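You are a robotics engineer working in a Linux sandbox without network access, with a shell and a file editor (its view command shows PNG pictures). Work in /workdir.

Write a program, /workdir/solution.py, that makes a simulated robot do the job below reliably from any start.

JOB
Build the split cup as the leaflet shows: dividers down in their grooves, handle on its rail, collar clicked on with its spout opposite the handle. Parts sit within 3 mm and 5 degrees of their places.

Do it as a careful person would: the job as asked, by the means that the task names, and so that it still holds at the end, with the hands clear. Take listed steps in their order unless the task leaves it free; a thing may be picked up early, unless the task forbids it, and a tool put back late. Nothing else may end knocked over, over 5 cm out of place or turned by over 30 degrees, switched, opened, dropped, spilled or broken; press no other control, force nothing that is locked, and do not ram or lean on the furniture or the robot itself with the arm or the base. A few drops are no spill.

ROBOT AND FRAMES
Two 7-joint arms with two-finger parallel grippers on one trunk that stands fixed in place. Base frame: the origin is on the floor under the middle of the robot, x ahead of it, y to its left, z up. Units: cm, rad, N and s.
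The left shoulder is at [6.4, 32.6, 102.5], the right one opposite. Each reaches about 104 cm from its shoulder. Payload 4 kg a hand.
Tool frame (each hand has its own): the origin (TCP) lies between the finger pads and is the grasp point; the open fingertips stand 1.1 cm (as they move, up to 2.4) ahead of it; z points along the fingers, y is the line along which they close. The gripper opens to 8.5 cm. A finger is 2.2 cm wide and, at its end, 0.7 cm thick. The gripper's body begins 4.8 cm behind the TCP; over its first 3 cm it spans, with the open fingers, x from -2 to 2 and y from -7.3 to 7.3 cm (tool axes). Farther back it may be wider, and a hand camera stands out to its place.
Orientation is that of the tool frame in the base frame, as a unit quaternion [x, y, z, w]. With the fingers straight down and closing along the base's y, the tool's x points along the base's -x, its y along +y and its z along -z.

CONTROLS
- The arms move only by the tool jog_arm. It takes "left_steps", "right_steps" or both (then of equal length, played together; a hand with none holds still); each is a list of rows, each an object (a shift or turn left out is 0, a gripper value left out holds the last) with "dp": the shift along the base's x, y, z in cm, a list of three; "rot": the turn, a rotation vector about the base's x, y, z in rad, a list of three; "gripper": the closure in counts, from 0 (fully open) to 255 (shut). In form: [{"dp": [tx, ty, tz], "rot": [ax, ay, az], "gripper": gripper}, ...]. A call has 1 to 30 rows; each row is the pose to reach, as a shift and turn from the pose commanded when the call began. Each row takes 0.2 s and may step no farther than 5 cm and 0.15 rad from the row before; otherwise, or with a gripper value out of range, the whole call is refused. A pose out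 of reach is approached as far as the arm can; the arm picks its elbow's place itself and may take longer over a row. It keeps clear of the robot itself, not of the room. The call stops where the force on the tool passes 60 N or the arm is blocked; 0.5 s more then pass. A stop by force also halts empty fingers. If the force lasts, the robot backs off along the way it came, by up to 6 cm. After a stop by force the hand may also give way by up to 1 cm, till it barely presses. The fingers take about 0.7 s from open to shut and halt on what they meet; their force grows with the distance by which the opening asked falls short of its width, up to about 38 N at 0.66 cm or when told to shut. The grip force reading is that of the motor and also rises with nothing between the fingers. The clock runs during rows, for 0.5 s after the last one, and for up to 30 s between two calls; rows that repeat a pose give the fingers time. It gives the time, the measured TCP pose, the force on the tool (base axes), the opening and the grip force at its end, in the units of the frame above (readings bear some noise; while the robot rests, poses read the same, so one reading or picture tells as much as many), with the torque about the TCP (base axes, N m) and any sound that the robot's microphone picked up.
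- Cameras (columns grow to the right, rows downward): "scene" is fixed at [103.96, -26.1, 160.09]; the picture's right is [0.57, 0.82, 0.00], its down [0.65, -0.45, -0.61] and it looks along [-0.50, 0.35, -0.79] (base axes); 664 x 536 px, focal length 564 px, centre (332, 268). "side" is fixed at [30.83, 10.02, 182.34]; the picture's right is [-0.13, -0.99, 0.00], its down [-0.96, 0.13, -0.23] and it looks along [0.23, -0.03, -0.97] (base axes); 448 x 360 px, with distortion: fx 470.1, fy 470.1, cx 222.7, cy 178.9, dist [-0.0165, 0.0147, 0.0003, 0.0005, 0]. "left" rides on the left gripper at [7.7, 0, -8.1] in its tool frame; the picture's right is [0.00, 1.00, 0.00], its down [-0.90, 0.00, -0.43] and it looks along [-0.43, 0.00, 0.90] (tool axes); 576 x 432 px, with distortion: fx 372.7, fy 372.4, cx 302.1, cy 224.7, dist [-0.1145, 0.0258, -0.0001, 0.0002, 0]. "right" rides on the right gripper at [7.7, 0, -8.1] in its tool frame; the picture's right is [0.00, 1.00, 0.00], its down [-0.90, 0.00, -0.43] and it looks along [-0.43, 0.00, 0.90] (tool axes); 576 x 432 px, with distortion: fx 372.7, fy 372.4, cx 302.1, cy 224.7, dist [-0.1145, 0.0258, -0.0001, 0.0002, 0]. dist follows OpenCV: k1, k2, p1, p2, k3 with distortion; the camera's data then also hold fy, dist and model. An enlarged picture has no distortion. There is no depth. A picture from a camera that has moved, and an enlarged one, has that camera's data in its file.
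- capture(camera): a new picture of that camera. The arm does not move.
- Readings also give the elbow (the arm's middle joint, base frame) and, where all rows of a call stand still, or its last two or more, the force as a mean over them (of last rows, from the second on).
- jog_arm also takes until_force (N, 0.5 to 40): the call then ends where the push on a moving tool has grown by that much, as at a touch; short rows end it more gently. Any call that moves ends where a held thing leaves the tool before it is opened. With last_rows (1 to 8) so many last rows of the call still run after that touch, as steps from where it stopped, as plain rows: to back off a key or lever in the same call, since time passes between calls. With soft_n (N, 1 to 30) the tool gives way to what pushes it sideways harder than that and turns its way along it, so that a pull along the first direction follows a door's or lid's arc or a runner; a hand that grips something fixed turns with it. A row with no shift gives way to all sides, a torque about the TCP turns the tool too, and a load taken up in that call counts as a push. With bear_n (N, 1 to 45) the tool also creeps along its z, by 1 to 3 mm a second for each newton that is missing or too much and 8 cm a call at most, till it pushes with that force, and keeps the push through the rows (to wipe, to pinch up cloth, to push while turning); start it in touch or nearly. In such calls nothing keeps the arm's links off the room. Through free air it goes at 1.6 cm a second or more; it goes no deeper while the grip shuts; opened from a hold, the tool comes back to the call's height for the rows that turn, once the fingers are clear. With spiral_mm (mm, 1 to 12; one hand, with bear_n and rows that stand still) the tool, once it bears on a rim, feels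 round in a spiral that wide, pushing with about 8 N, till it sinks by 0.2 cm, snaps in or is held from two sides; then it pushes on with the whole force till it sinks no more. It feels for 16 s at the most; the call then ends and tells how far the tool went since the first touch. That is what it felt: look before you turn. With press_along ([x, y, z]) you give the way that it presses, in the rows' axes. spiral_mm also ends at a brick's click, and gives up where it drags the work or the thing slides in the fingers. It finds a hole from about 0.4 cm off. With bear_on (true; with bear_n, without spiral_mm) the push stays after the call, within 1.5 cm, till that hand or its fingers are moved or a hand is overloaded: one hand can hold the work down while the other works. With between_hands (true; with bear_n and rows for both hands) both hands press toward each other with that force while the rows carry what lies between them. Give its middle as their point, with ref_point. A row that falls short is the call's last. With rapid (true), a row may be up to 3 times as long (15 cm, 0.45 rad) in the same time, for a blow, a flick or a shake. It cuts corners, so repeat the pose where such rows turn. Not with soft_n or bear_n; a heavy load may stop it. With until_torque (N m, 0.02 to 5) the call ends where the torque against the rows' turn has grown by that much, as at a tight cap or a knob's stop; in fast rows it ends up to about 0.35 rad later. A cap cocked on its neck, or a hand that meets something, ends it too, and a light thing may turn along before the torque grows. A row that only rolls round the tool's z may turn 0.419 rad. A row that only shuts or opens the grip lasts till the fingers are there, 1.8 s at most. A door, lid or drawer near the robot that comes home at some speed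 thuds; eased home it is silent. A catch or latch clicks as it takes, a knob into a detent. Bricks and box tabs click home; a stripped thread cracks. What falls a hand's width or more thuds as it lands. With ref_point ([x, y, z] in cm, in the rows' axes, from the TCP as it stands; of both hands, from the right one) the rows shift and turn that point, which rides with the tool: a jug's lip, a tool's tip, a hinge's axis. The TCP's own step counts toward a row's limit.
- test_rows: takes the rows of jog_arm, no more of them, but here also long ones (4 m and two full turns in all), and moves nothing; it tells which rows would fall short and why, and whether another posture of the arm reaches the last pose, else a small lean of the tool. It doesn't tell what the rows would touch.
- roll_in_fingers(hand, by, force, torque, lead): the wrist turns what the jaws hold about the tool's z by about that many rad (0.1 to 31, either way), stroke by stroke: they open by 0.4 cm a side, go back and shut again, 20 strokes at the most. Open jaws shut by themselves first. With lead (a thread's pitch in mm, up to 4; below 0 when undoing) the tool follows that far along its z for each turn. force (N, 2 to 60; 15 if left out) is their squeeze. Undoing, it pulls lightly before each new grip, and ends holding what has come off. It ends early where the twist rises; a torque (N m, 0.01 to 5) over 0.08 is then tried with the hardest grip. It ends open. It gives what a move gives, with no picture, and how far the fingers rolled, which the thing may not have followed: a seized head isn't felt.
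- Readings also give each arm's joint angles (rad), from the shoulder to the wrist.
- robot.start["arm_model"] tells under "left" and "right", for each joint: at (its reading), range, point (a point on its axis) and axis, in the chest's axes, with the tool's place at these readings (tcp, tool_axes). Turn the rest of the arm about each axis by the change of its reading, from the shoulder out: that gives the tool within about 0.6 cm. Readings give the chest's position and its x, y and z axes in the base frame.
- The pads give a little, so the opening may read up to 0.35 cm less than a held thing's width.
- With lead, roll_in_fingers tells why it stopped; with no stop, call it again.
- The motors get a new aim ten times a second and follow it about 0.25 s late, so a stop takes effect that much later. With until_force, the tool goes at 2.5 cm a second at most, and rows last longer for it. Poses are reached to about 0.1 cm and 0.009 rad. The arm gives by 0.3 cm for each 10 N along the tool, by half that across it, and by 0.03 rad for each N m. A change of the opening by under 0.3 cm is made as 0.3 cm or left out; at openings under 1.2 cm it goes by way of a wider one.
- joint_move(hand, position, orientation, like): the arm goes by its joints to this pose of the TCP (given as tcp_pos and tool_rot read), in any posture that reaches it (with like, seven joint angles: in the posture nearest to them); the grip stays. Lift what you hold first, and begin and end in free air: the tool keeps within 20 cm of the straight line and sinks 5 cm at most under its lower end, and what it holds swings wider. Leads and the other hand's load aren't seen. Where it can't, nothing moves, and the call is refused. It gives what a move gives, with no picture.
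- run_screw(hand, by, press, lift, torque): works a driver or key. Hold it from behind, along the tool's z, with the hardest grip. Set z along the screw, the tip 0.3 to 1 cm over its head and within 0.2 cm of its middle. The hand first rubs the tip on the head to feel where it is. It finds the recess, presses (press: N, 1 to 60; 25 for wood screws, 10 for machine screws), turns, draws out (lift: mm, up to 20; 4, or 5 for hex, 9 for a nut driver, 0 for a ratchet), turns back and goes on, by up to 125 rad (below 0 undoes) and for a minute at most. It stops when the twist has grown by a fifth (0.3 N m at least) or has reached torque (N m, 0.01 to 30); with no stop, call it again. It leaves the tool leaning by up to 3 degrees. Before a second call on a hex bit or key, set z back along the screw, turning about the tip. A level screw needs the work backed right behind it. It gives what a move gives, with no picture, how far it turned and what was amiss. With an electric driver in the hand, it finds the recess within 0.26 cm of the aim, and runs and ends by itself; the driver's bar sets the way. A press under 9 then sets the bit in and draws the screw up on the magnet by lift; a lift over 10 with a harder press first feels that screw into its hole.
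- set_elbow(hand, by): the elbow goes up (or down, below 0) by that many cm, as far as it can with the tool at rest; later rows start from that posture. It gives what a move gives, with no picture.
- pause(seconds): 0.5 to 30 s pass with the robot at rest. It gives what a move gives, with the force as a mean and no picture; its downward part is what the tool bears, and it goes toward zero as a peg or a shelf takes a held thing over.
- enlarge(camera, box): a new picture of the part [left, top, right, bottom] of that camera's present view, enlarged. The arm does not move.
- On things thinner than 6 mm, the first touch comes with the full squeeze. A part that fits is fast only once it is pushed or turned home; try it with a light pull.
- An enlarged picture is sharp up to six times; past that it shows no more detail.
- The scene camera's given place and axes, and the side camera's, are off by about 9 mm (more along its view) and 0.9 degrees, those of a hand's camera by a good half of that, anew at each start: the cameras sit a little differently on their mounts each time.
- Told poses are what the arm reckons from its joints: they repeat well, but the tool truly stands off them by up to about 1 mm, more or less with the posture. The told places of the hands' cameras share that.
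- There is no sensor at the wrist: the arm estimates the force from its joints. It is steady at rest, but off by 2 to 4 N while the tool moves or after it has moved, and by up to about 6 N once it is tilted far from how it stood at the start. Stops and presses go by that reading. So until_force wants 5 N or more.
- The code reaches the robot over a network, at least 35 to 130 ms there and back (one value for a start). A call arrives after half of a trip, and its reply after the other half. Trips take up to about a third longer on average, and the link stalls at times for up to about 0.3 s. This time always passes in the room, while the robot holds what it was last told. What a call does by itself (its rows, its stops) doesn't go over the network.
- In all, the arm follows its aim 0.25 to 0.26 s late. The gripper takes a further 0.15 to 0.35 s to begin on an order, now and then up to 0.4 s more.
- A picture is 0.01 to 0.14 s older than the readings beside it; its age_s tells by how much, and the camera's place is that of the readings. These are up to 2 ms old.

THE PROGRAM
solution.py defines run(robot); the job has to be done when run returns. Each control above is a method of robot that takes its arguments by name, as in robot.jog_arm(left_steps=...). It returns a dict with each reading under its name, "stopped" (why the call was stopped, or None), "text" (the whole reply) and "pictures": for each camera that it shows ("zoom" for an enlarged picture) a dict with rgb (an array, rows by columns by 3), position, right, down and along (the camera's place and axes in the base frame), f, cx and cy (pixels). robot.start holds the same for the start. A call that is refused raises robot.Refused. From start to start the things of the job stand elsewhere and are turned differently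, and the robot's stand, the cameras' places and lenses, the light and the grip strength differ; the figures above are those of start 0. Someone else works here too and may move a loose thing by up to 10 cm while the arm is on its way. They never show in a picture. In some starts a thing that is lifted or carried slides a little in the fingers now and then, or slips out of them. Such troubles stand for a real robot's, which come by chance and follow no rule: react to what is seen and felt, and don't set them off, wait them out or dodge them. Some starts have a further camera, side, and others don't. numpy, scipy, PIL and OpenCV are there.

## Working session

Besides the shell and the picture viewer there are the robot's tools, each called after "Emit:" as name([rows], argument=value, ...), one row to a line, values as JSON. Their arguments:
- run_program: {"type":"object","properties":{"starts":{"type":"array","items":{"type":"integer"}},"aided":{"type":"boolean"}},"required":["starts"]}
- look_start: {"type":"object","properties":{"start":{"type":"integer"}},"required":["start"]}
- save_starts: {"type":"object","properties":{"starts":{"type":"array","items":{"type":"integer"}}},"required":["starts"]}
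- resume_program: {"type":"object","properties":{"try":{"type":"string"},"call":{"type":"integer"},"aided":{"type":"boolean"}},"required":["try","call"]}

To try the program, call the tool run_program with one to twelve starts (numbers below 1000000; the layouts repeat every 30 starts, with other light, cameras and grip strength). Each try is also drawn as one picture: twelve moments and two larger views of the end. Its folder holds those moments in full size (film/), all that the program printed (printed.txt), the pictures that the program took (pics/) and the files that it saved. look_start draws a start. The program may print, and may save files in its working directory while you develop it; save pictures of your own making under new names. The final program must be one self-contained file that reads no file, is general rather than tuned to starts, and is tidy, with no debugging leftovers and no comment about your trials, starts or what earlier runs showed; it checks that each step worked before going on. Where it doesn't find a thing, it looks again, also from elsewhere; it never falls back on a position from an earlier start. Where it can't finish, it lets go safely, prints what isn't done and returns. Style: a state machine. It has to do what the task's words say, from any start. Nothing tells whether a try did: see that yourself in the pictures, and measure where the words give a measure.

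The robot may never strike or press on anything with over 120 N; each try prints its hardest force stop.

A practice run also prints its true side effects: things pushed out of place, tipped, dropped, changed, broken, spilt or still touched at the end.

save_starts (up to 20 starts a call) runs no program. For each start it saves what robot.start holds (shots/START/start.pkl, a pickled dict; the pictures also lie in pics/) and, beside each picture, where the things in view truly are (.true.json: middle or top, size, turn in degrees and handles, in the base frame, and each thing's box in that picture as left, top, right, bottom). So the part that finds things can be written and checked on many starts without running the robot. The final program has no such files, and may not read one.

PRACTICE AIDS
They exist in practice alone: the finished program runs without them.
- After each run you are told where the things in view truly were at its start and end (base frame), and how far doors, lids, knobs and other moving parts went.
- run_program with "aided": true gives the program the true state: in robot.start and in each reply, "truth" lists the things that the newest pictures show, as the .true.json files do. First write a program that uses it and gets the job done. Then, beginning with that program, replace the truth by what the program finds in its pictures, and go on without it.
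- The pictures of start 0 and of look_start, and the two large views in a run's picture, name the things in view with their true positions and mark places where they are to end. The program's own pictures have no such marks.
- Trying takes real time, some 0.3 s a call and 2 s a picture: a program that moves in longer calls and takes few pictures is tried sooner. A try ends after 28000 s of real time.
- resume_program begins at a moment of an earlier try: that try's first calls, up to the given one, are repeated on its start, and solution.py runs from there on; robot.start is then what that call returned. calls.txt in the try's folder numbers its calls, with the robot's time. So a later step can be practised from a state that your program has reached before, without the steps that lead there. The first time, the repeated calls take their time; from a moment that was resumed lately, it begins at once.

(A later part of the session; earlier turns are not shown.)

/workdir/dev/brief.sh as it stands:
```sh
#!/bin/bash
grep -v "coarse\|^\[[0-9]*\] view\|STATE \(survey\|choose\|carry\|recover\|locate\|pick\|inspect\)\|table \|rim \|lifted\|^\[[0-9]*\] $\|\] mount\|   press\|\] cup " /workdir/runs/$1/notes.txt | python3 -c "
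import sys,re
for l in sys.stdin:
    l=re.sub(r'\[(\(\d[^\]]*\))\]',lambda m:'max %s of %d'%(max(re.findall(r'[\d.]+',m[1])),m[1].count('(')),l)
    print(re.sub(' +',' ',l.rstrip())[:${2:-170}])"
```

Emit:
run_program(starts=[101,1,2,3,4,6,7,8,9,12,13,14], aided=true)

```text
start 101: the program ran to its end; ended at 1853 s after 1187 calls; force stops 0; side effects: none; picture: runs/043_start101/film.png
truly, at the start (base frame, cm): white split cup middle [66.0, 9.1, 80.2], turned 59.0 degrees; narrow pink divider middle [60.9, 39.5, 82.2], turned -88.0 degrees; wide teal divider middle [61.2, 27.9, 82.2], turned -88.0 degrees; wide teal divider middle [69.4, 39.7, 82.2], turned -88.0 degrees; narrow pink divider middle [69.7, 28.1, 82.2], turned -88.0 degrees; purple cup handle middle [62.4, -7.6, 79.4], turned -15.0 degrees; grey spout collar middle [67.8, -23.4, 78.2], turned -32.0 degrees; divider stand middle [65.0, 33.8, 77.6], turned -88.0 degrees; cup parts board middle [67.2, -15.5, 76.4], turned -90.0 degrees
truly, at the end (base frame, cm): white split cup middle [64.5, 4.1, 80.2], turned -115.0 degrees; narrow pink divider middle [68.7, 31.0, 81.9], turned -88.0 degrees; wide teal divider middle [65.4, 4.2, 81.7], turned -115.0 degrees; wide teal divider middle [63.9, 5.0, 81.7], turned -115.0 degrees; narrow pink divider middle [69.9, 28.2, 82.2], turned -88.0 degrees; purple cup handle middle [62.4, -7.6, 79.4], turned -15.0 degrees; grey spout collar middle [67.8, -23.4, 78.2], turned -32.0 degrees; divider stand middle [65.1, 33.8, 77.6], turned -88.0 degrees
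setback in align: the teal divider has slipped out of the fingers
setback in align: the pink divider has slipped out of the fingers
setback in pick: the fingers met something on their way to the pink divider
setback in approach: the pink divider has been moved
setback in pick: the fingers met something on their way to the pink divider
setback in pick: the fingers met something on their way to the pink divider
setback in pick: the fingers met something on their way to the pink divider
setback in pick: the fingers met something on their way to the pink divider
setback in pick: the fingers met something on their way to the pink divider
setback in pick: the fingers met something on their way to the pink divider
setback in pick: the fingers met something on their way to the pink divider
setback in pick: the fingers met something on their way to the pink divider
setback in pick: the fingers met something on their way to the pink divider
setback in pick: the fingers met something on their way to the pink divider
setback in pick: the fingers met something on their way to the pink divider
setback in pick: the fingers met something on their way to the pink divider
setback in approach: the pink divider has been moved
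setback in pick: the fingers met something on their way to the pink divider
not done: pink divider not in place, pink divider not in place, handle not in place, collar not in place, collar not clicked on
cpu 373

start 1: the program ran to its end; ended at 1400 s after 974 calls; force stops 0; side effects: sc narrow0 on the floor; picture: runs/043_start1/film.png
truly, at the start (base frame, cm): white split cup middle [62.2, 8.4, 80.2], turned 125.0 degrees; narrow pink divider middle [56.8, 37.5, 82.2], turned -87.0 degrees; wide teal divider middle [57.3, 25.9, 82.2], turned -87.0 degrees; wide teal divider middle [65.3, 37.9, 82.2], turned -87.0 degrees; narrow pink divider middle [65.8, 26.3, 82.2], turned -87.0 degrees; purple cup handle middle [67.8, -6.9, 79.4], turned -40.0 degrees; grey spout collar middle [63.2, -25.9, 78.2], turned 71.0 degrees; divider stand middle [61.0, 31.9, 77.6], turned -87.0 degrees; cup parts board middle [61.2, -17.3, 76.4], turned -89.0 degrees; split cup leaflet middle [82.5, 7.0, 89.5], turned -90.0 degrees
truly, at the end (base frame, cm): white split cup middle [58.0, 3.5, 80.2], turned -112.0 degrees; narrow pink divider middle [49.8, 42.5, 0.1], turned 173.0 degrees; wide teal divider middle [59.0, 3.6, 81.7], turned -112.0 degrees; wide teal divider middle [57.3, 4.3, 81.7], turned -112.0 degrees; narrow pink divider middle [60.6, 2.9, 81.7], turned -112.0 degrees; purple cup handle middle [67.8, -6.9, 79.4], turned -40.0 degrees; grey spout collar middle [63.2, -25.9, 78.2], turned 71.0 degrees; divider stand middle [61.1, 31.9, 77.6], turned -87.0 degrees
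setback in pick: the pink divider has slipped out of the fingers
setback in pick: the pink divider has slipped out of the fingers
setback in locate: the pink divider is not where it was
setback in locate: the pink divider was not found
setback in locate: the pink divider was not found
setback in locate: the pink divider was not found
setback in locate: the pink divider was not found
setback in locate: the pink divider was not found
setback in locate: the pink divider was not found
setback in locate: the pink divider was not found
setback in locate: the pink divider was not found
setback in locate: the pink divider was not found
setback in locate: the pink divider was not found
setback in locate: the pink divider was not found
setback in locate: the pink divider was not found
setback in locate: the pink divider was not found
setback in locate: the pink divider was not found
setback in locate: the pink divider was not found
setback in locate: the pink divider was not found
not done: pink divider not in place, handle not in place, collar not in place, collar not clicked on
cpu 361

start 2: the program ran to its end; ended at 1401 s after 877 calls; force stops 0; side effects: none; picture: runs/043_start2/film.png
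truly, at the start (base frame, cm): white split cup middle [71.4, 17.1, 80.2], turned -87.0 degrees; narrow pink divider middle [61.6, 47.2, 82.2], turned -87.0 degrees; wide teal divider middle [62.3, 35.6, 82.2], turned -87.0 degrees; wide teal divider middle [70.1, 47.7, 82.2], turned -87.0 degrees; narrow pink divider middle [70.8, 36.1, 82.2], turned -87.0 degrees; purple cup handle middle [58.2, 4.8, 79.4], turned -134.0 degrees; grey spout collar middle [69.5, -14.0, 78.2], turned -88.0 degrees; divider stand middle [65.9, 41.6, 77.6], turned -87.0 degrees
truly, at the end (base frame, cm): white split cup middle [64.9, 16.5, 80.2], turned -113.0 degrees; narrow pink divider middle [67.5, 16.0, 81.7], turned 67.0 degrees; wide teal divider middle [66.0, 16.6, 81.7], turned -113.0 degrees; wide teal divider middle [64.2, 17.3, 81.7], turned -113.0 degrees; narrow pink divider middle [62.7, 17.9, 81.7], turned -113.0 degrees; purple cup handle middle [62.5, 10.8, 79.9], turned -113.0 degrees; grey spout collar middle [65.5, 17.9, 84.6], turned -113.0 degrees
truly, parts that move: kitchen scale tare button slides from 0 (shut) to 2 (open) mm: -0 at the start, -0 to -0 on the way, -0 at the end
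setback in align: the pink divider has slipped out of the fingers
setback in pick: the fingers did not close on the pink divider
setback in pick: the fingers did not close on the pink divider
setback in pick: the fingers did not close on the pink divider
setback in pick: the fingers did not close on the pink divider
setback in pick: the fingers did not close on the pink divider
setback in pick: the fingers did not close on the pink divider
the split cup is built
cpu 229

start 3: the program ran to its end; ended at 848 s after 556 calls; force stops 0; side effects: none; picture: runs/043_start3/film.png
truly, at the start (base frame, cm): white split cup middle [68.0, -4.8, 80.2], turned 143.0 degrees; narrow pink divider middle [61.2, 27.2, 82.2], turned -91.0 degrees; wide teal divider middle [61.0, 15.6, 82.2], turned -91.0 degrees; wide teal divider middle [69.7, 27.1, 82.2], turned -91.0 degrees; narrow pink divider middle [69.5, 15.5, 82.2], turned -91.0 degrees; purple cup handle middle [61.6, -19.1, 79.4], turned 23.0 degrees; grey spout collar middle [70.2, -37.2, 78.2], turned 134.0 degrees; divider stand middle [65.1, 21.3, 77.6], turned -91.0 degrees; cup parts board middle [66.1, -26.6, 76.4], turned -94.0 degrees
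truly, at the end (base frame, cm): white split cup middle [65.7, -0.4, 80.2], turned -112.0 degrees; narrow pink divider middle [68.3, -0.9, 81.7], turned -112.0 degrees; wide teal divider middle [66.8, -0.2, 81.7], turned -112.0 degrees; wide teal divider middle [65.0, 0.4, 81.7], turned -112.0 degrees; narrow pink divider middle [63.5, 1.2, 81.7], turned -112.0 degrees; purple cup handle middle [63.4, -6.1, 79.9], turned -112.0 degrees; grey spout collar middle [66.3, 1.0, 84.6], turned -113.0 degrees
truly, parts that move: kitchen scale tare button slides from 0 (shut) to 2 (open) mm: -0 at the start, -0 to -0 on the way, -0 at the end
setback in approach: the cup has been moved
setback in align: the teal divider has slipped out of the fingers
setback in pick: the fingers did not close on the teal divider
the split cup is built
cpu 128

start 4: the program ran to its end; ended at 710 s after 470 calls; force stops 0; side effects: none; picture: runs/043_start4/film.png
truly, at the start (base frame, cm): white split cup middle [64.5, 11.3, 80.2], turned -29.0 degrees; narrow pink divider middle [56.1, 39.6, 82.2], turned -86.0 degrees; wide teal divider middle [56.9, 28.0, 82.2], turned -86.0 degrees; wide teal divider middle [64.6, 40.2, 82.2], turned -86.0 degrees; narrow pink divider middle [65.4, 28.6, 82.2], turned -86.0 degrees; purple cup handle middle [60.0, -4.7, 79.4], turned 141.0 degrees; grey spout collar middle [64.0, -19.5, 78.2], turned 73.0 degrees; cup parts board middle [60.2, -10.2, 76.4], turned -89.0 degrees; divider stand middle [60.5, 34.1, 77.6], turned -86.0 degrees
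truly, at the end (base frame, cm): white split cup middle [60.0, 10.0, 80.2], turned -113.0 degrees; narrow pink divider middle [62.6, 9.4, 81.7], turned -113.0 degrees; wide teal divider middle [59.4, 11.0, 81.7], turned -113.0 degrees; wide teal divider middle [61.1, 10.1, 81.7], turned -113.0 degrees; narrow pink divider middle [57.8, 11.5, 81.7], turned -113.0 degrees; purple cup handle middle [57.7, 4.3, 79.9], turned -113.0 degrees; grey spout collar middle [60.6, 11.4, 84.6], turned -113.0 degrees; divider stand middle [60.4, 34.1, 77.6], turned -86.0 degrees
truly, parts that move: kitchen scale tare button slides from 0 (shut) to 2 (open) mm: -0 at the start, -0 to -0 on the way, -0 at the end
setback in align: the teal divider has slipped out of the fingers
the split cup is built
cpu 119

start 6: the program ran to its end; ended at 682 s after 438 calls; force stops 0; side effects: none; picture: runs/043_start6/film.png
truly, at the start (base frame, cm): white split cup middle [64.5, 13.9, 80.2], turned -92.0 degrees; narrow pink divider middle [58.2, 40.3, 82.2], turned -90.0 degrees; wide teal divider middle [58.2, 28.7, 82.2], turned -90.0 degrees; wide teal divider middle [66.7, 40.3, 82.2], turned -90.0 degrees; narrow pink divider middle [66.7, 28.7, 82.2], turned -90.0 degrees; purple cup handle middle [60.1, 0.1, 79.4], turned -13.0 degrees; grey spout collar middle [63.5, -12.7, 78.2], turned 3.0 degrees; divider stand middle [62.2, 34.5, 77.6], turned -90.0 degrees; spinner switch middle [75.8, -66.0, 78.4], turned to -12.0 degrees (shut -12.0, open 12.0); kitchen scale tare button middle [78.9, -45.5, 78.1], slid to -0.0 (shut 0.0, open 0.2)
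truly, at the end (base frame, cm): white split cup middle [61.4, 13.7, 80.2], turned -113.0 degrees; narrow pink divider middle [64.0, 13.2, 81.7], turned -113.0 degrees; wide teal divider middle [62.5, 13.8, 81.7], turned -113.0 degrees; wide teal divider middle [60.8, 14.7, 81.7], turned -113.0 degrees; narrow pink divider middle [59.2, 15.1, 81.7], turned -113.0 degrees; purple cup handle middle [59.1, 8.0, 79.9], turned -113.0 degrees; grey spout collar middle [62.0, 15.1, 84.6], turned -112.0 degrees; divider stand middle [62.2, 34.5, 77.6], turned -90.0 degrees
truly, parts that move: spinner switch turns from -12 (shut) to 12 (open) degrees: -12 at the start, -12 to -12 on the way, -12 at the end; kitchen scale tare button slides from 0 (shut) to 2 (open) mm: -0 at the start, -0 to -0 on the way, -0 at the end
setback in align: the pink divider has slipped out of the fingers
the split cup is built
cpu 104

start 7: the program ran to its end; ended at 965 s after 641 calls; force stops 0; side effects: none; picture: runs/043_start7/film.png
truly, at the start (base frame, cm): white split cup middle [67.2, 0.0, 80.2], turned 21.0 degrees; narrow pink divider middle [61.4, 27.0, 82.2], turned -86.0 degrees; wide teal divider middle [62.2, 15.4, 82.2], turned -86.0 degrees; wide teal divider middle [69.9, 27.6, 82.2], turned -86.0 degrees; narrow pink divider middle [70.7, 16.0, 82.2], turned -86.0 degrees; purple cup handle middle [72.6, -30.8, 79.4], turned 93.0 degrees; grey spout collar middle [64.1, -30.2, 78.2], turned -85.0 degrees; cup parts board middle [67.0, -21.2, 76.4], turned -91.0 degrees
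truly, at the end (base frame, cm): white split cup middle [65.1, -1.1, 80.2], turned -116.0 degrees; narrow pink divider middle [67.6, -1.7, 81.7], turned 64.0 degrees; wide teal divider middle [66.1, -1.1, 81.7], turned -116.0 degrees; wide teal divider middle [64.5, -0.3, 81.7], turned -115.0 degrees; narrow pink divider middle [63.0, 0.5, 81.7], turned -116.0 degrees; purple cup handle middle [62.4, -6.7, 79.9], turned -116.0 degrees; grey spout collar middle [65.8, 0.2, 84.6], turned -117.0 degrees
truly, parts that move: kitchen scale tare button slides from 0 (shut) to 2 (open) mm: -0 at the start, -0 to -0 on the way, -0 at the end; spinner switch turns from -12 (shut) to 12 (open) degrees: -12 at the start, -12 to -12 on the way, -12 at the end
setback in approach: the cup has been moved
setback in align: the teal divider has slipped out of the fingers
setback in hand_over: no clear way for the right arm to [70. 10. 84.]
setback in align: the pink divider has slipped out of the fingers
the split cup is built
cpu 158

start 8: the program ran to its end; ended at 1303 s after 905 calls; force stops 0; side effects: sc wide0 on the floor; picture: runs/043_start8/film.png
truly, at the start (base frame, cm): white split cup middle [68.2, 10.7, 80.2], turned 1.0 degrees; narrow pink divider middle [61.8, 37.5, 82.2], turned -92.0 degrees; wide teal divider middle [61.4, 25.9, 82.2], turned -92.0 degrees; wide teal divider middle [70.2, 37.3, 82.2], turned -92.0 degrees; narrow pink divider middle [69.9, 25.7, 82.2], turned -92.0 degrees; purple cup handle middle [65.9, -5.1, 79.4], turned 86.0 degrees; grey spout collar middle [67.1, -26.6, 78.2], turned -149.0 degrees; divider stand middle [65.6, 31.6, 77.6], turned -92.0 degrees
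truly, at the end (base frame, cm): white split cup middle [64.3, 7.8, 80.2], turned -114.0 degrees; narrow pink divider middle [61.9, 37.4, 82.2], turned -91.0 degrees; wide teal divider middle [-2.8, 66.1, 0.1], turned -41.0 degrees; wide teal divider middle [65.3, 7.9, 81.7], turned -114.0 degrees; narrow pink divider middle [70.1, 25.6, 82.2], turned -91.0 degrees; purple cup handle middle [65.9, -5.1, 79.4], turned 86.0 degrees; grey spout collar middle [67.1, -26.6, 78.2], turned -149.0 degrees
setback in align: the teal divider has slipped out of the fingers
setback in locate: the teal divider is not where it was
setback in pick: the teal divider has slipped out of the fingers
setback in locate: the teal divider is not where it was
setback in locate: the teal divider was not found
setback in locate: the teal divider was not found
setback in locate: the teal divider was not found
setback in locate: the teal divider was not found
setback in locate: the teal divider was not found
setback in locate: the teal divider was not found
setback in locate: the teal divider was not found
setback in locate: the teal divider was not found
setback in locate: the teal divider was not found
setback in locate: the teal divider was not found
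setback in locate: the teal divider was not found
setback in locate: the teal divider was not found
setback in locate: the teal divider was not found
setback in locate: the teal divider was not found
setback in locate: the teal divider was not found
not done: teal divider not in place, pink divider not in place, pink divider not in place, handle not in place, collar not in place, collar not clicked on
cpu 325

start 9: the program ran to its end; ended at 607 s after 407 calls; force stops 0; side effects: none; picture: runs/043_start9/film.png
truly, at the start (base frame, cm): white split cup middle [63.0, -3.9, 80.2], turned -92.0 degrees; narrow pink divider middle [57.3, 23.3, 82.2], turned -92.0 degrees; wide teal divider middle [56.8, 11.7, 82.2], turned -92.0 degrees; wide teal divider middle [65.8, 22.9, 82.2], turned -92.0 degrees; narrow pink divider middle [65.3, 11.3, 82.2], turned -92.0 degrees; purple cup handle middle [56.1, -17.4, 79.4], turned -166.0 degrees; grey spout collar middle [60.2, -33.4, 78.2], turned 82.0 degrees; cup parts board middle [61.4, -25.3, 76.4], turned -89.0 degrees; divider stand middle [61.0, 17.3, 77.6], turned -92.0 degrees
truly, at the end (base frame, cm): white split cup middle [61.4, -3.6, 80.2], turned -114.0 degrees; narrow pink divider middle [64.0, -4.2, 81.7], turned -114.0 degrees; wide teal divider middle [62.5, -3.4, 81.7], turned -114.0 degrees; wide teal divider middle [60.8, -2.6, 81.7], turned -114.0 degrees; narrow pink divider middle [59.3, -2.1, 81.7], turned -114.0 degrees; purple cup handle middle [58.9, -9.2, 79.9], turned -114.0 degrees; grey spout collar middle [62.1, -2.2, 84.6], turned -115.0 degrees
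truly, parts that move: kitchen scale tare button slides from 0 (shut) to 2 (open) mm: -0 at the start, -0 to -0 on the way, -0 at the end
setback in align: the teal divider has slipped out of the fingers
the split cup is built
cpu 89

start 12: the program ran to its end; ended at 1464 s after 1024 calls; force stops 0; side effects: none; picture: runs/043_start12/film.png
truly, at the start (base frame, cm): white split cup middle [68.8, -1.3, 80.2], turned 142.0 degrees; narrow pink divider middle [61.6, 29.7, 82.2], turned -85.0 degrees; wide teal divider middle [62.5, 18.1, 82.2], turned -85.0 degrees; wide teal divider middle [70.1, 30.4, 82.2], turned -85.0 degrees; narrow pink divider middle [71.0, 18.8, 82.2], turned -85.0 degrees; purple cup handle middle [69.9, -43.1, 77.0], turned 8.0 degrees; grey spout collar middle [69.9, -28.8, 78.2], turned 177.0 degrees; cup parts board middle [66.7, -25.2, 76.4], turned -91.0 degrees
truly, at the end (base frame, cm): white split cup middle [64.8, -0.4, 80.2], turned -117.0 degrees; narrow pink divider middle [67.4, -1.1, 81.7], turned 63.0 degrees; wide teal divider middle [65.9, -0.3, 81.7], turned -117.0 degrees; wide teal divider middle [64.3, 0.5, 81.7], turned -117.0 degrees; narrow pink divider middle [62.8, 1.2, 81.7], turned -117.0 degrees; purple cup handle middle [62.1, -6.0, 79.9], turned -117.0 degrees; grey spout collar middle [65.6, 0.9, 84.7], turned -121.0 degrees
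truly, parts that move: kitchen scale tare button slides from 0 (shut) to 2 (open) mm: -0 at the start, -0 to -0 on the way, -0 at the end; spinner switch turns from -12 (shut) to 12 (open) degrees: -12 at the start, -12 to -12 on the way, -12 at the end
setback in align: the pink divider has slipped out of the fingers
setback in check: the collar is not seen in its place
setback in inspect: the cup is not where it was
setback in inspect: the cup is not where it was
setback in inspect: the cup is not where it was
setback in inspect: the cup is not where it was
setback in inspect: the cup is not where it was
setback in inspect: the cup is not where it was
setback in inspect: the cup is not where it was
setback in inspect: the cup is not where it was
setback in inspect: the cup is not where it was
setback in inspect: the cup is not where it was
setback in inspect: the cup is not where it was
setback in inspect: the cup is not where it was
setback in inspect: the cup is not where it was
setback in inspect: the cup is not where it was
setback in inspect: the cup is not where it was
setback in inspect: the cup is not where it was
not done: collar not in place, collar not clicked on
cpu 314

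start 13: the program ran to its end; ended at 709 s after 496 calls; force stops 0; side effects: none; picture: runs/043_start13/film.png
truly, at the start (base frame, cm): white split cup middle [69.6, -0.1, 80.2], turned -97.0 degrees; narrow pink divider middle [61.7, 31.6, 82.2], turned -90.0 degrees; wide teal divider middle [61.7, 20.0, 82.2], turned -90.0 degrees; wide teal divider middle [70.2, 31.6, 82.2], turned -90.0 degrees; narrow pink divider middle [70.2, 20.0, 82.2], turned -90.0 degrees; purple cup handle middle [58.9, -8.6, 79.4], turned -98.0 degrees; grey spout collar middle [63.0, -26.1, 78.2], turned -175.0 degrees; divider stand middle [65.7, 25.8, 77.6], turned -90.0 degrees; cup parts board middle [67.2, -20.5, 76.4], turned -90.0 degrees
truly, at the end (base frame, cm): white split cup middle [65.1, 3.1, 80.2], turned -115.0 degrees; narrow pink divider middle [67.8, 2.5, 81.7], turned -115.0 degrees; wide teal divider middle [66.2, 3.1, 81.7], turned -115.0 degrees; wide teal divider middle [64.5, 4.0, 81.7], turned -115.0 degrees; narrow pink divider middle [63.0, 4.8, 81.7], turned -115.0 degrees; purple cup handle middle [62.5, -2.5, 79.9], turned -115.0 degrees; grey spout collar middle [65.8, 4.5, 84.6], turned -113.0 degrees
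setback in approach: the cup has been moved
setback in align: the pink divider has slipped out of the fingers
the split cup is built
cpu 102

start 14: the program ran to its end; ended at 1254 s after 820 calls; force stops 0; side effects: none; picture: runs/043_start14/film.png
truly, at the start (base frame, cm): white split cup middle [59.3, 9.0, 80.2], turned -62.0 degrees; narrow pink divider middle [52.2, 38.8, 82.2], turned -89.0 degrees; wide teal divider middle [52.5, 27.2, 82.2], turned -89.0 degrees; wide teal divider middle [60.7, 39.0, 82.2], turned -89.0 degrees; narrow pink divider middle [61.0, 27.4, 82.2], turned -89.0 degrees; purple cup handle middle [60.4, -13.6, 79.4], turned 140.0 degrees; grey spout collar middle [50.8, -25.7, 77.9], turned 88.0 degrees; cup parts board middle [55.8, -13.0, 76.4], turned -90.0 degrees; divider stand middle [56.4, 33.1, 77.6], turned -89.0 degrees; split cup leaflet middle [77.5, 7.0, 89.5], turned -90.0 degrees
truly, at the end (base frame, cm): white split cup middle [54.0, 5.5, 80.2], turned -115.0 degrees; narrow pink divider middle [56.6, 4.9, 81.7], turned -115.0 degrees; wide teal divider middle [55.1, 5.7, 81.7], turned -115.0 degrees; wide teal divider middle [53.4, 6.5, 81.7], turned -115.0 degrees; narrow pink divider middle [51.9, 7.2, 81.7], turned -115.0 degrees; purple cup handle middle [51.4, -0.1, 79.9], turned -115.0 degrees; grey spout collar middle [54.7, 6.9, 84.6], turned -116.0 degrees; divider stand middle [53.6, 31.0, 77.6], turned -60.0 degrees
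truly, parts that move: kitchen scale tare button slides from 0 (shut) to 2 (open) mm: -0 at the start, -0 to -0 on the way, -0 at the end
setback in align: the pink divider has slipped out of the fingers
setback in pick: the fingers did not close on the pink divider
setback in hand_over: the left arm did not get to [59. 25. 84.]
setback in approach: no clear way for the left arm to [54. 40. 90.]
setback in pick: the fingers did not close on the pink divider
setback in hand_over: the pink divider has slipped out of the fingers
the split cup is built
cpu 214
```

```bash
cd /workdir; echo == 12; grep -v "route None\|coarse" runs/043_start12/notes.txt | sed -n '/STATE approach collar/,$p' | head -60 | cut -c1-190; echo == 1;  dev/brief.sh 043_start1 200 | grep -v "route None" | grep -B7 -A6 "setback in pick" | cut -c1-190
```

```text
== 12
[414] STATE approach collar t 615.4
[414] plan right 0.69 grasp t [-4.4   0.    2.99] r [-127.28  127.28    0.  ] 0.9 goal [65.17 -0.03 83.91] yaw 62.2 tilt 0.0 align
[419] before grasp 0.87 t [0.01 0.03 0.05] r [-0.04 -0.04 -0.03] <off [-0.06  0.02  0.08] -0.2 true tilt 0>
[420] STATE pick collar t 634.9
[422] gripped 0.85 31.5 [ 1.8 -0.8  0.6] t [0.01 0.09 0.08] r [-0.03 -0.3  -0.24]
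[423] lifted 0.85 [ 1.8 -0.6 -2.9]
[423] STATE align collar t 640.8
[424] route [[10.1, -28.5, 9.2], [14.3, -28.5, 9.2], [15.2, -8.7, 9.2], [15.2, -8.7, 17.6], [8.8, -3.9, 17.6], [8.8, -3.9, 14.6]]
[435] cup 0.79 t [ 0.05 -0.    0.1 ] r [0.  0.  0.1] <off [-0.02  0.02  0.12] 0.3 true tilt 0>
[435] held 0.85 moved t [ 0.02 -0.03  0.19] r [-0.05 -1.32 -0.49] to seat t [ 0.06 -0.02  4.38] r [-0.28 -1.37 -0.69] <off [ 0.03 -0.01  0.09] -0.4 true tilt 1> [(0.4), (0.85), (0.28)]
[439] cup 0.74 t [ 0.01 -0.02  0.1 ] r [0.   0.   0.23] <off [-0.04  0.03  0.12] 0.5 true tilt 0>
[439] held 0.89 moved t [-0.06  0.02  0.02] r [ 0.17  0.12 -0.18] to seat t [-0.02  0.04  1.71] r [ 0.15  0.11 -0.16] <off [-0.06 -0.01  0.1 ] -0.6 true tilt 0> [(0.89), (0.89), (0.32)]
[440] STATE insert collar t 667.1
[442] lower 0.45 (0, 0) t [0.01 0.01 0.55] r [-0.15 -0.08  0.1 ] [ 1.6 -0.1  1.8] [0.18 0.27 0.22]
[444] STATE check collar t 673.1
[446] cup 0.62 t [-0.13 -0.13  0.23] r [-0.   -0.    0.09] <off [0.01 0.   0.25] -0.4 true tilt 0>
[446] check collar 0.89 t [0.   0.   0.01] r [-0.   -0.   -3.14] <off [-0.03  0.05  0.13] 0.5 true tilt 0>
[446] 
>> setback in check: the collar is not seen in its place
[446] STATE recover collar t 673.1
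[453] STATE survey collar t 688.5
[478] rim 0.2714381814002991 [66.   -0.2  84.47]
[478] table 75.9709568893389 edge 53.94386824122019 foot 78.14386824122019
[478] STATE inspect collar t 714.1
[488] loose collar [(0.86), (0.86)] [65.01  0.11 83.39] yaw 59.8 tilt 0.3 <off [-0.1   0.04  0.01] 0.8 true tilt 0>
[488] inspect 0.25 [65.79 -0.25 75.37] yaw -117.4 tilt 0.0
[488] 
>> setback in inspect: the cup is not where it was
[488] STATE recover collar t 722.8
[490] STATE survey collar t 740.2
[513] rim 0.29969555139541626 [66.2  -0.2  84.47]
[513] table 75.9709568893389 edge 53.94386824122019 foot 78.14386824122019
[513] STATE inspect collar t 760.9
[522] loose collar [(0.86), (0.86)] [65.04  0.13 83.48] yaw 59.7 tilt 0.2 <off [-0.06  0.07  0.1 ] 0.7 true tilt 0>
[522] inspect 0.31 [65.97 -0.26 75.47] yaw -117.4 tilt 0.0
[522] 
>> setback in inspect: the cup is not where it was
[522] STATE recover collar t 769.1
[524] STATE survey collar t 786.4
[548] rim 0.2743878662586212 [66.   -0.2  84.47]
[548] table 75.9709568893389 edge 54.34386824122019 foot 78.14386824122019
[548] STATE inspect collar t 809.5
[557] loose collar [(0.85), (0.85)] [65.05  0.14 83.49] yaw 59.8 tilt 0.2 <off [-0.06  0.08  0.11] 0.8 true tilt 0>
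[557] inspect 0.28 [65.86 -0.14 75.34] yaw -117.4 tilt 0.0
[557] 
>> setback in inspect: the cup is not where it was
[557] STATE recover collar t 817.5
[559] STATE survey collar t 835.4
[582] rim 0.2879009544849396 [66.   -0.2  84.47]
[582] table 75.9709568893389 edge 54.34386824122019 foot 78.14386824122019
[582] STATE inspect collar t 856.6
[591] loose collar [(0.86), (0.86)] [65.05  0.14 83.49] yaw 59.7 tilt 0.2 <off [-0.06  0.08  0.11] 0.7 true tilt 0>
[591] inspect 0.32 [65.89 -0.18 75.43] yaw -117.4 tilt 0.0
[591] 
>> setback in inspect: the cup is not where it was
[591] STATE recover collar t 863.8
[593] STATE survey collar t 881.5
[617] rim 0.28741076588630676 [66.2  -0.4  84.47]
[617] table 75.9709568893389 edge 53.94386824122019 foot 78.14386824122019
[617] STATE inspect collar t 906.1
== 1
[174] check teal divider 1.0 t [ 0.04 -0.02 -0.02] r [0. 0. 0.08] <off [ 0.05 -0.03 0.02] 0.1 true tilt 0>
[183] loose pink divider max 0.84 of 2 [56.86 37.57 76.85] yaw -87.3 tilt 0.2 <off [ 0.05 0.08 -0.05] -0.3 true tilt 0>
[183] STATE approach pink divider t 247.0
[183] plan left 0.47 grasp t [-0. 0. 10.7] r [ 0. 180. 0.] 0.22 goal [60.93 2.89 76.44] yaw -112.0 tilt 0.0 align
[188] before grasp 0.84 t [ 0.02 -0.08 -0.03] r [-0.23 -0.13 0. ] <off [-0.01 0.07 -0.09] -0.3 true tilt 0>
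[191] gripped 0.23 25.4 [-0.8 2. 0.8] t [ 0.02 -0.04 0. ] r [-0.3 -0. -0.09]
[192] ! jog_arm ['stopped in row 8 (left hand): the held thing left the tool; the commanded pose is now the measured one']
>> setback in pick: the pink divider has slipped out of the fingers
[231] loose pink divider max 0.19 of 20 [69.57 -5.43 83.67] yaw -75.4 tilt 60.2 <off [ -0.56 -33.28 4.1 ] 11.6 true tilt 0>
[231] inspect 1.0 [58.55 3.86 76.03] yaw -112.0 tilt 0.0
[231] check pink divider 0.0 t [0. 0. 0.] r [ 0. 0. -0.] <off [ -4.86 -23.43 -0.46] -25.3 true tilt 0>
[237] loose pink divider max 0.82 of 2 [56.82 37.61 76.84] yaw 92.6 tilt 1.8 <off [ 0.08 0.03 -0.06] -0.4 true tilt 2>
[237] STATE approach pink divider t 327.2
[237] plan left 0.47 grasp t [ 0. 0. 10.7] r [180. 0. 0.] 0.22 goal [60.94 2.87 76.44] yaw 67.7 tilt 0.0 align
[242] before grasp 0.93 t [ 0.01 0.04 -0.04] r [ 0.06 -0.06 0.18] <off [ 0.05 0.03 -0.09] -0.2 true tilt 2>
[245] gripped 0.23 24.7 [ 0.3 0.1 -0.2] t [-0.08 -0.01 0. ] r [ 0.01 -0.1 -0.18]
[246] INJECTED at [56.8 37.56 81.38] yaw 93.0 tilt 1.9
>> setback in pick: the pink divider has slipped out of the fingers
[250] ! jog_arm ['heard: thud']
[286] loose pink divider max 0.24 of 20 [67.62 -3.09 84.87] yaw -72.6 tilt 60.5 <off [ -2.53 -31.18 5.28] 14.4 true tilt 0>
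[286] inspect 1.0 [58.55 3.85 76.01] yaw -112.3 tilt 0.0
[286] check pink divider 0.0 t [0. 0. 0.] r [-0. 0. -0.] <off [ -4.95 -23.43 -0.49] -25.3 true tilt 0>
[295] loose pink divider max 0.36 of 20 [65.71 29.41 82.2 ] yaw 0.0 tilt 89.9 <off [ 0.04 -2.18 0.01] 87.0 true tilt 0>
[298] loose pink divider max 0.78 of 20 [65.97 26.37 76.82] yaw 92.6 tilt 0.3 <off [ 0.06 0.1 -0.08] -0.4 true tilt 0>
```

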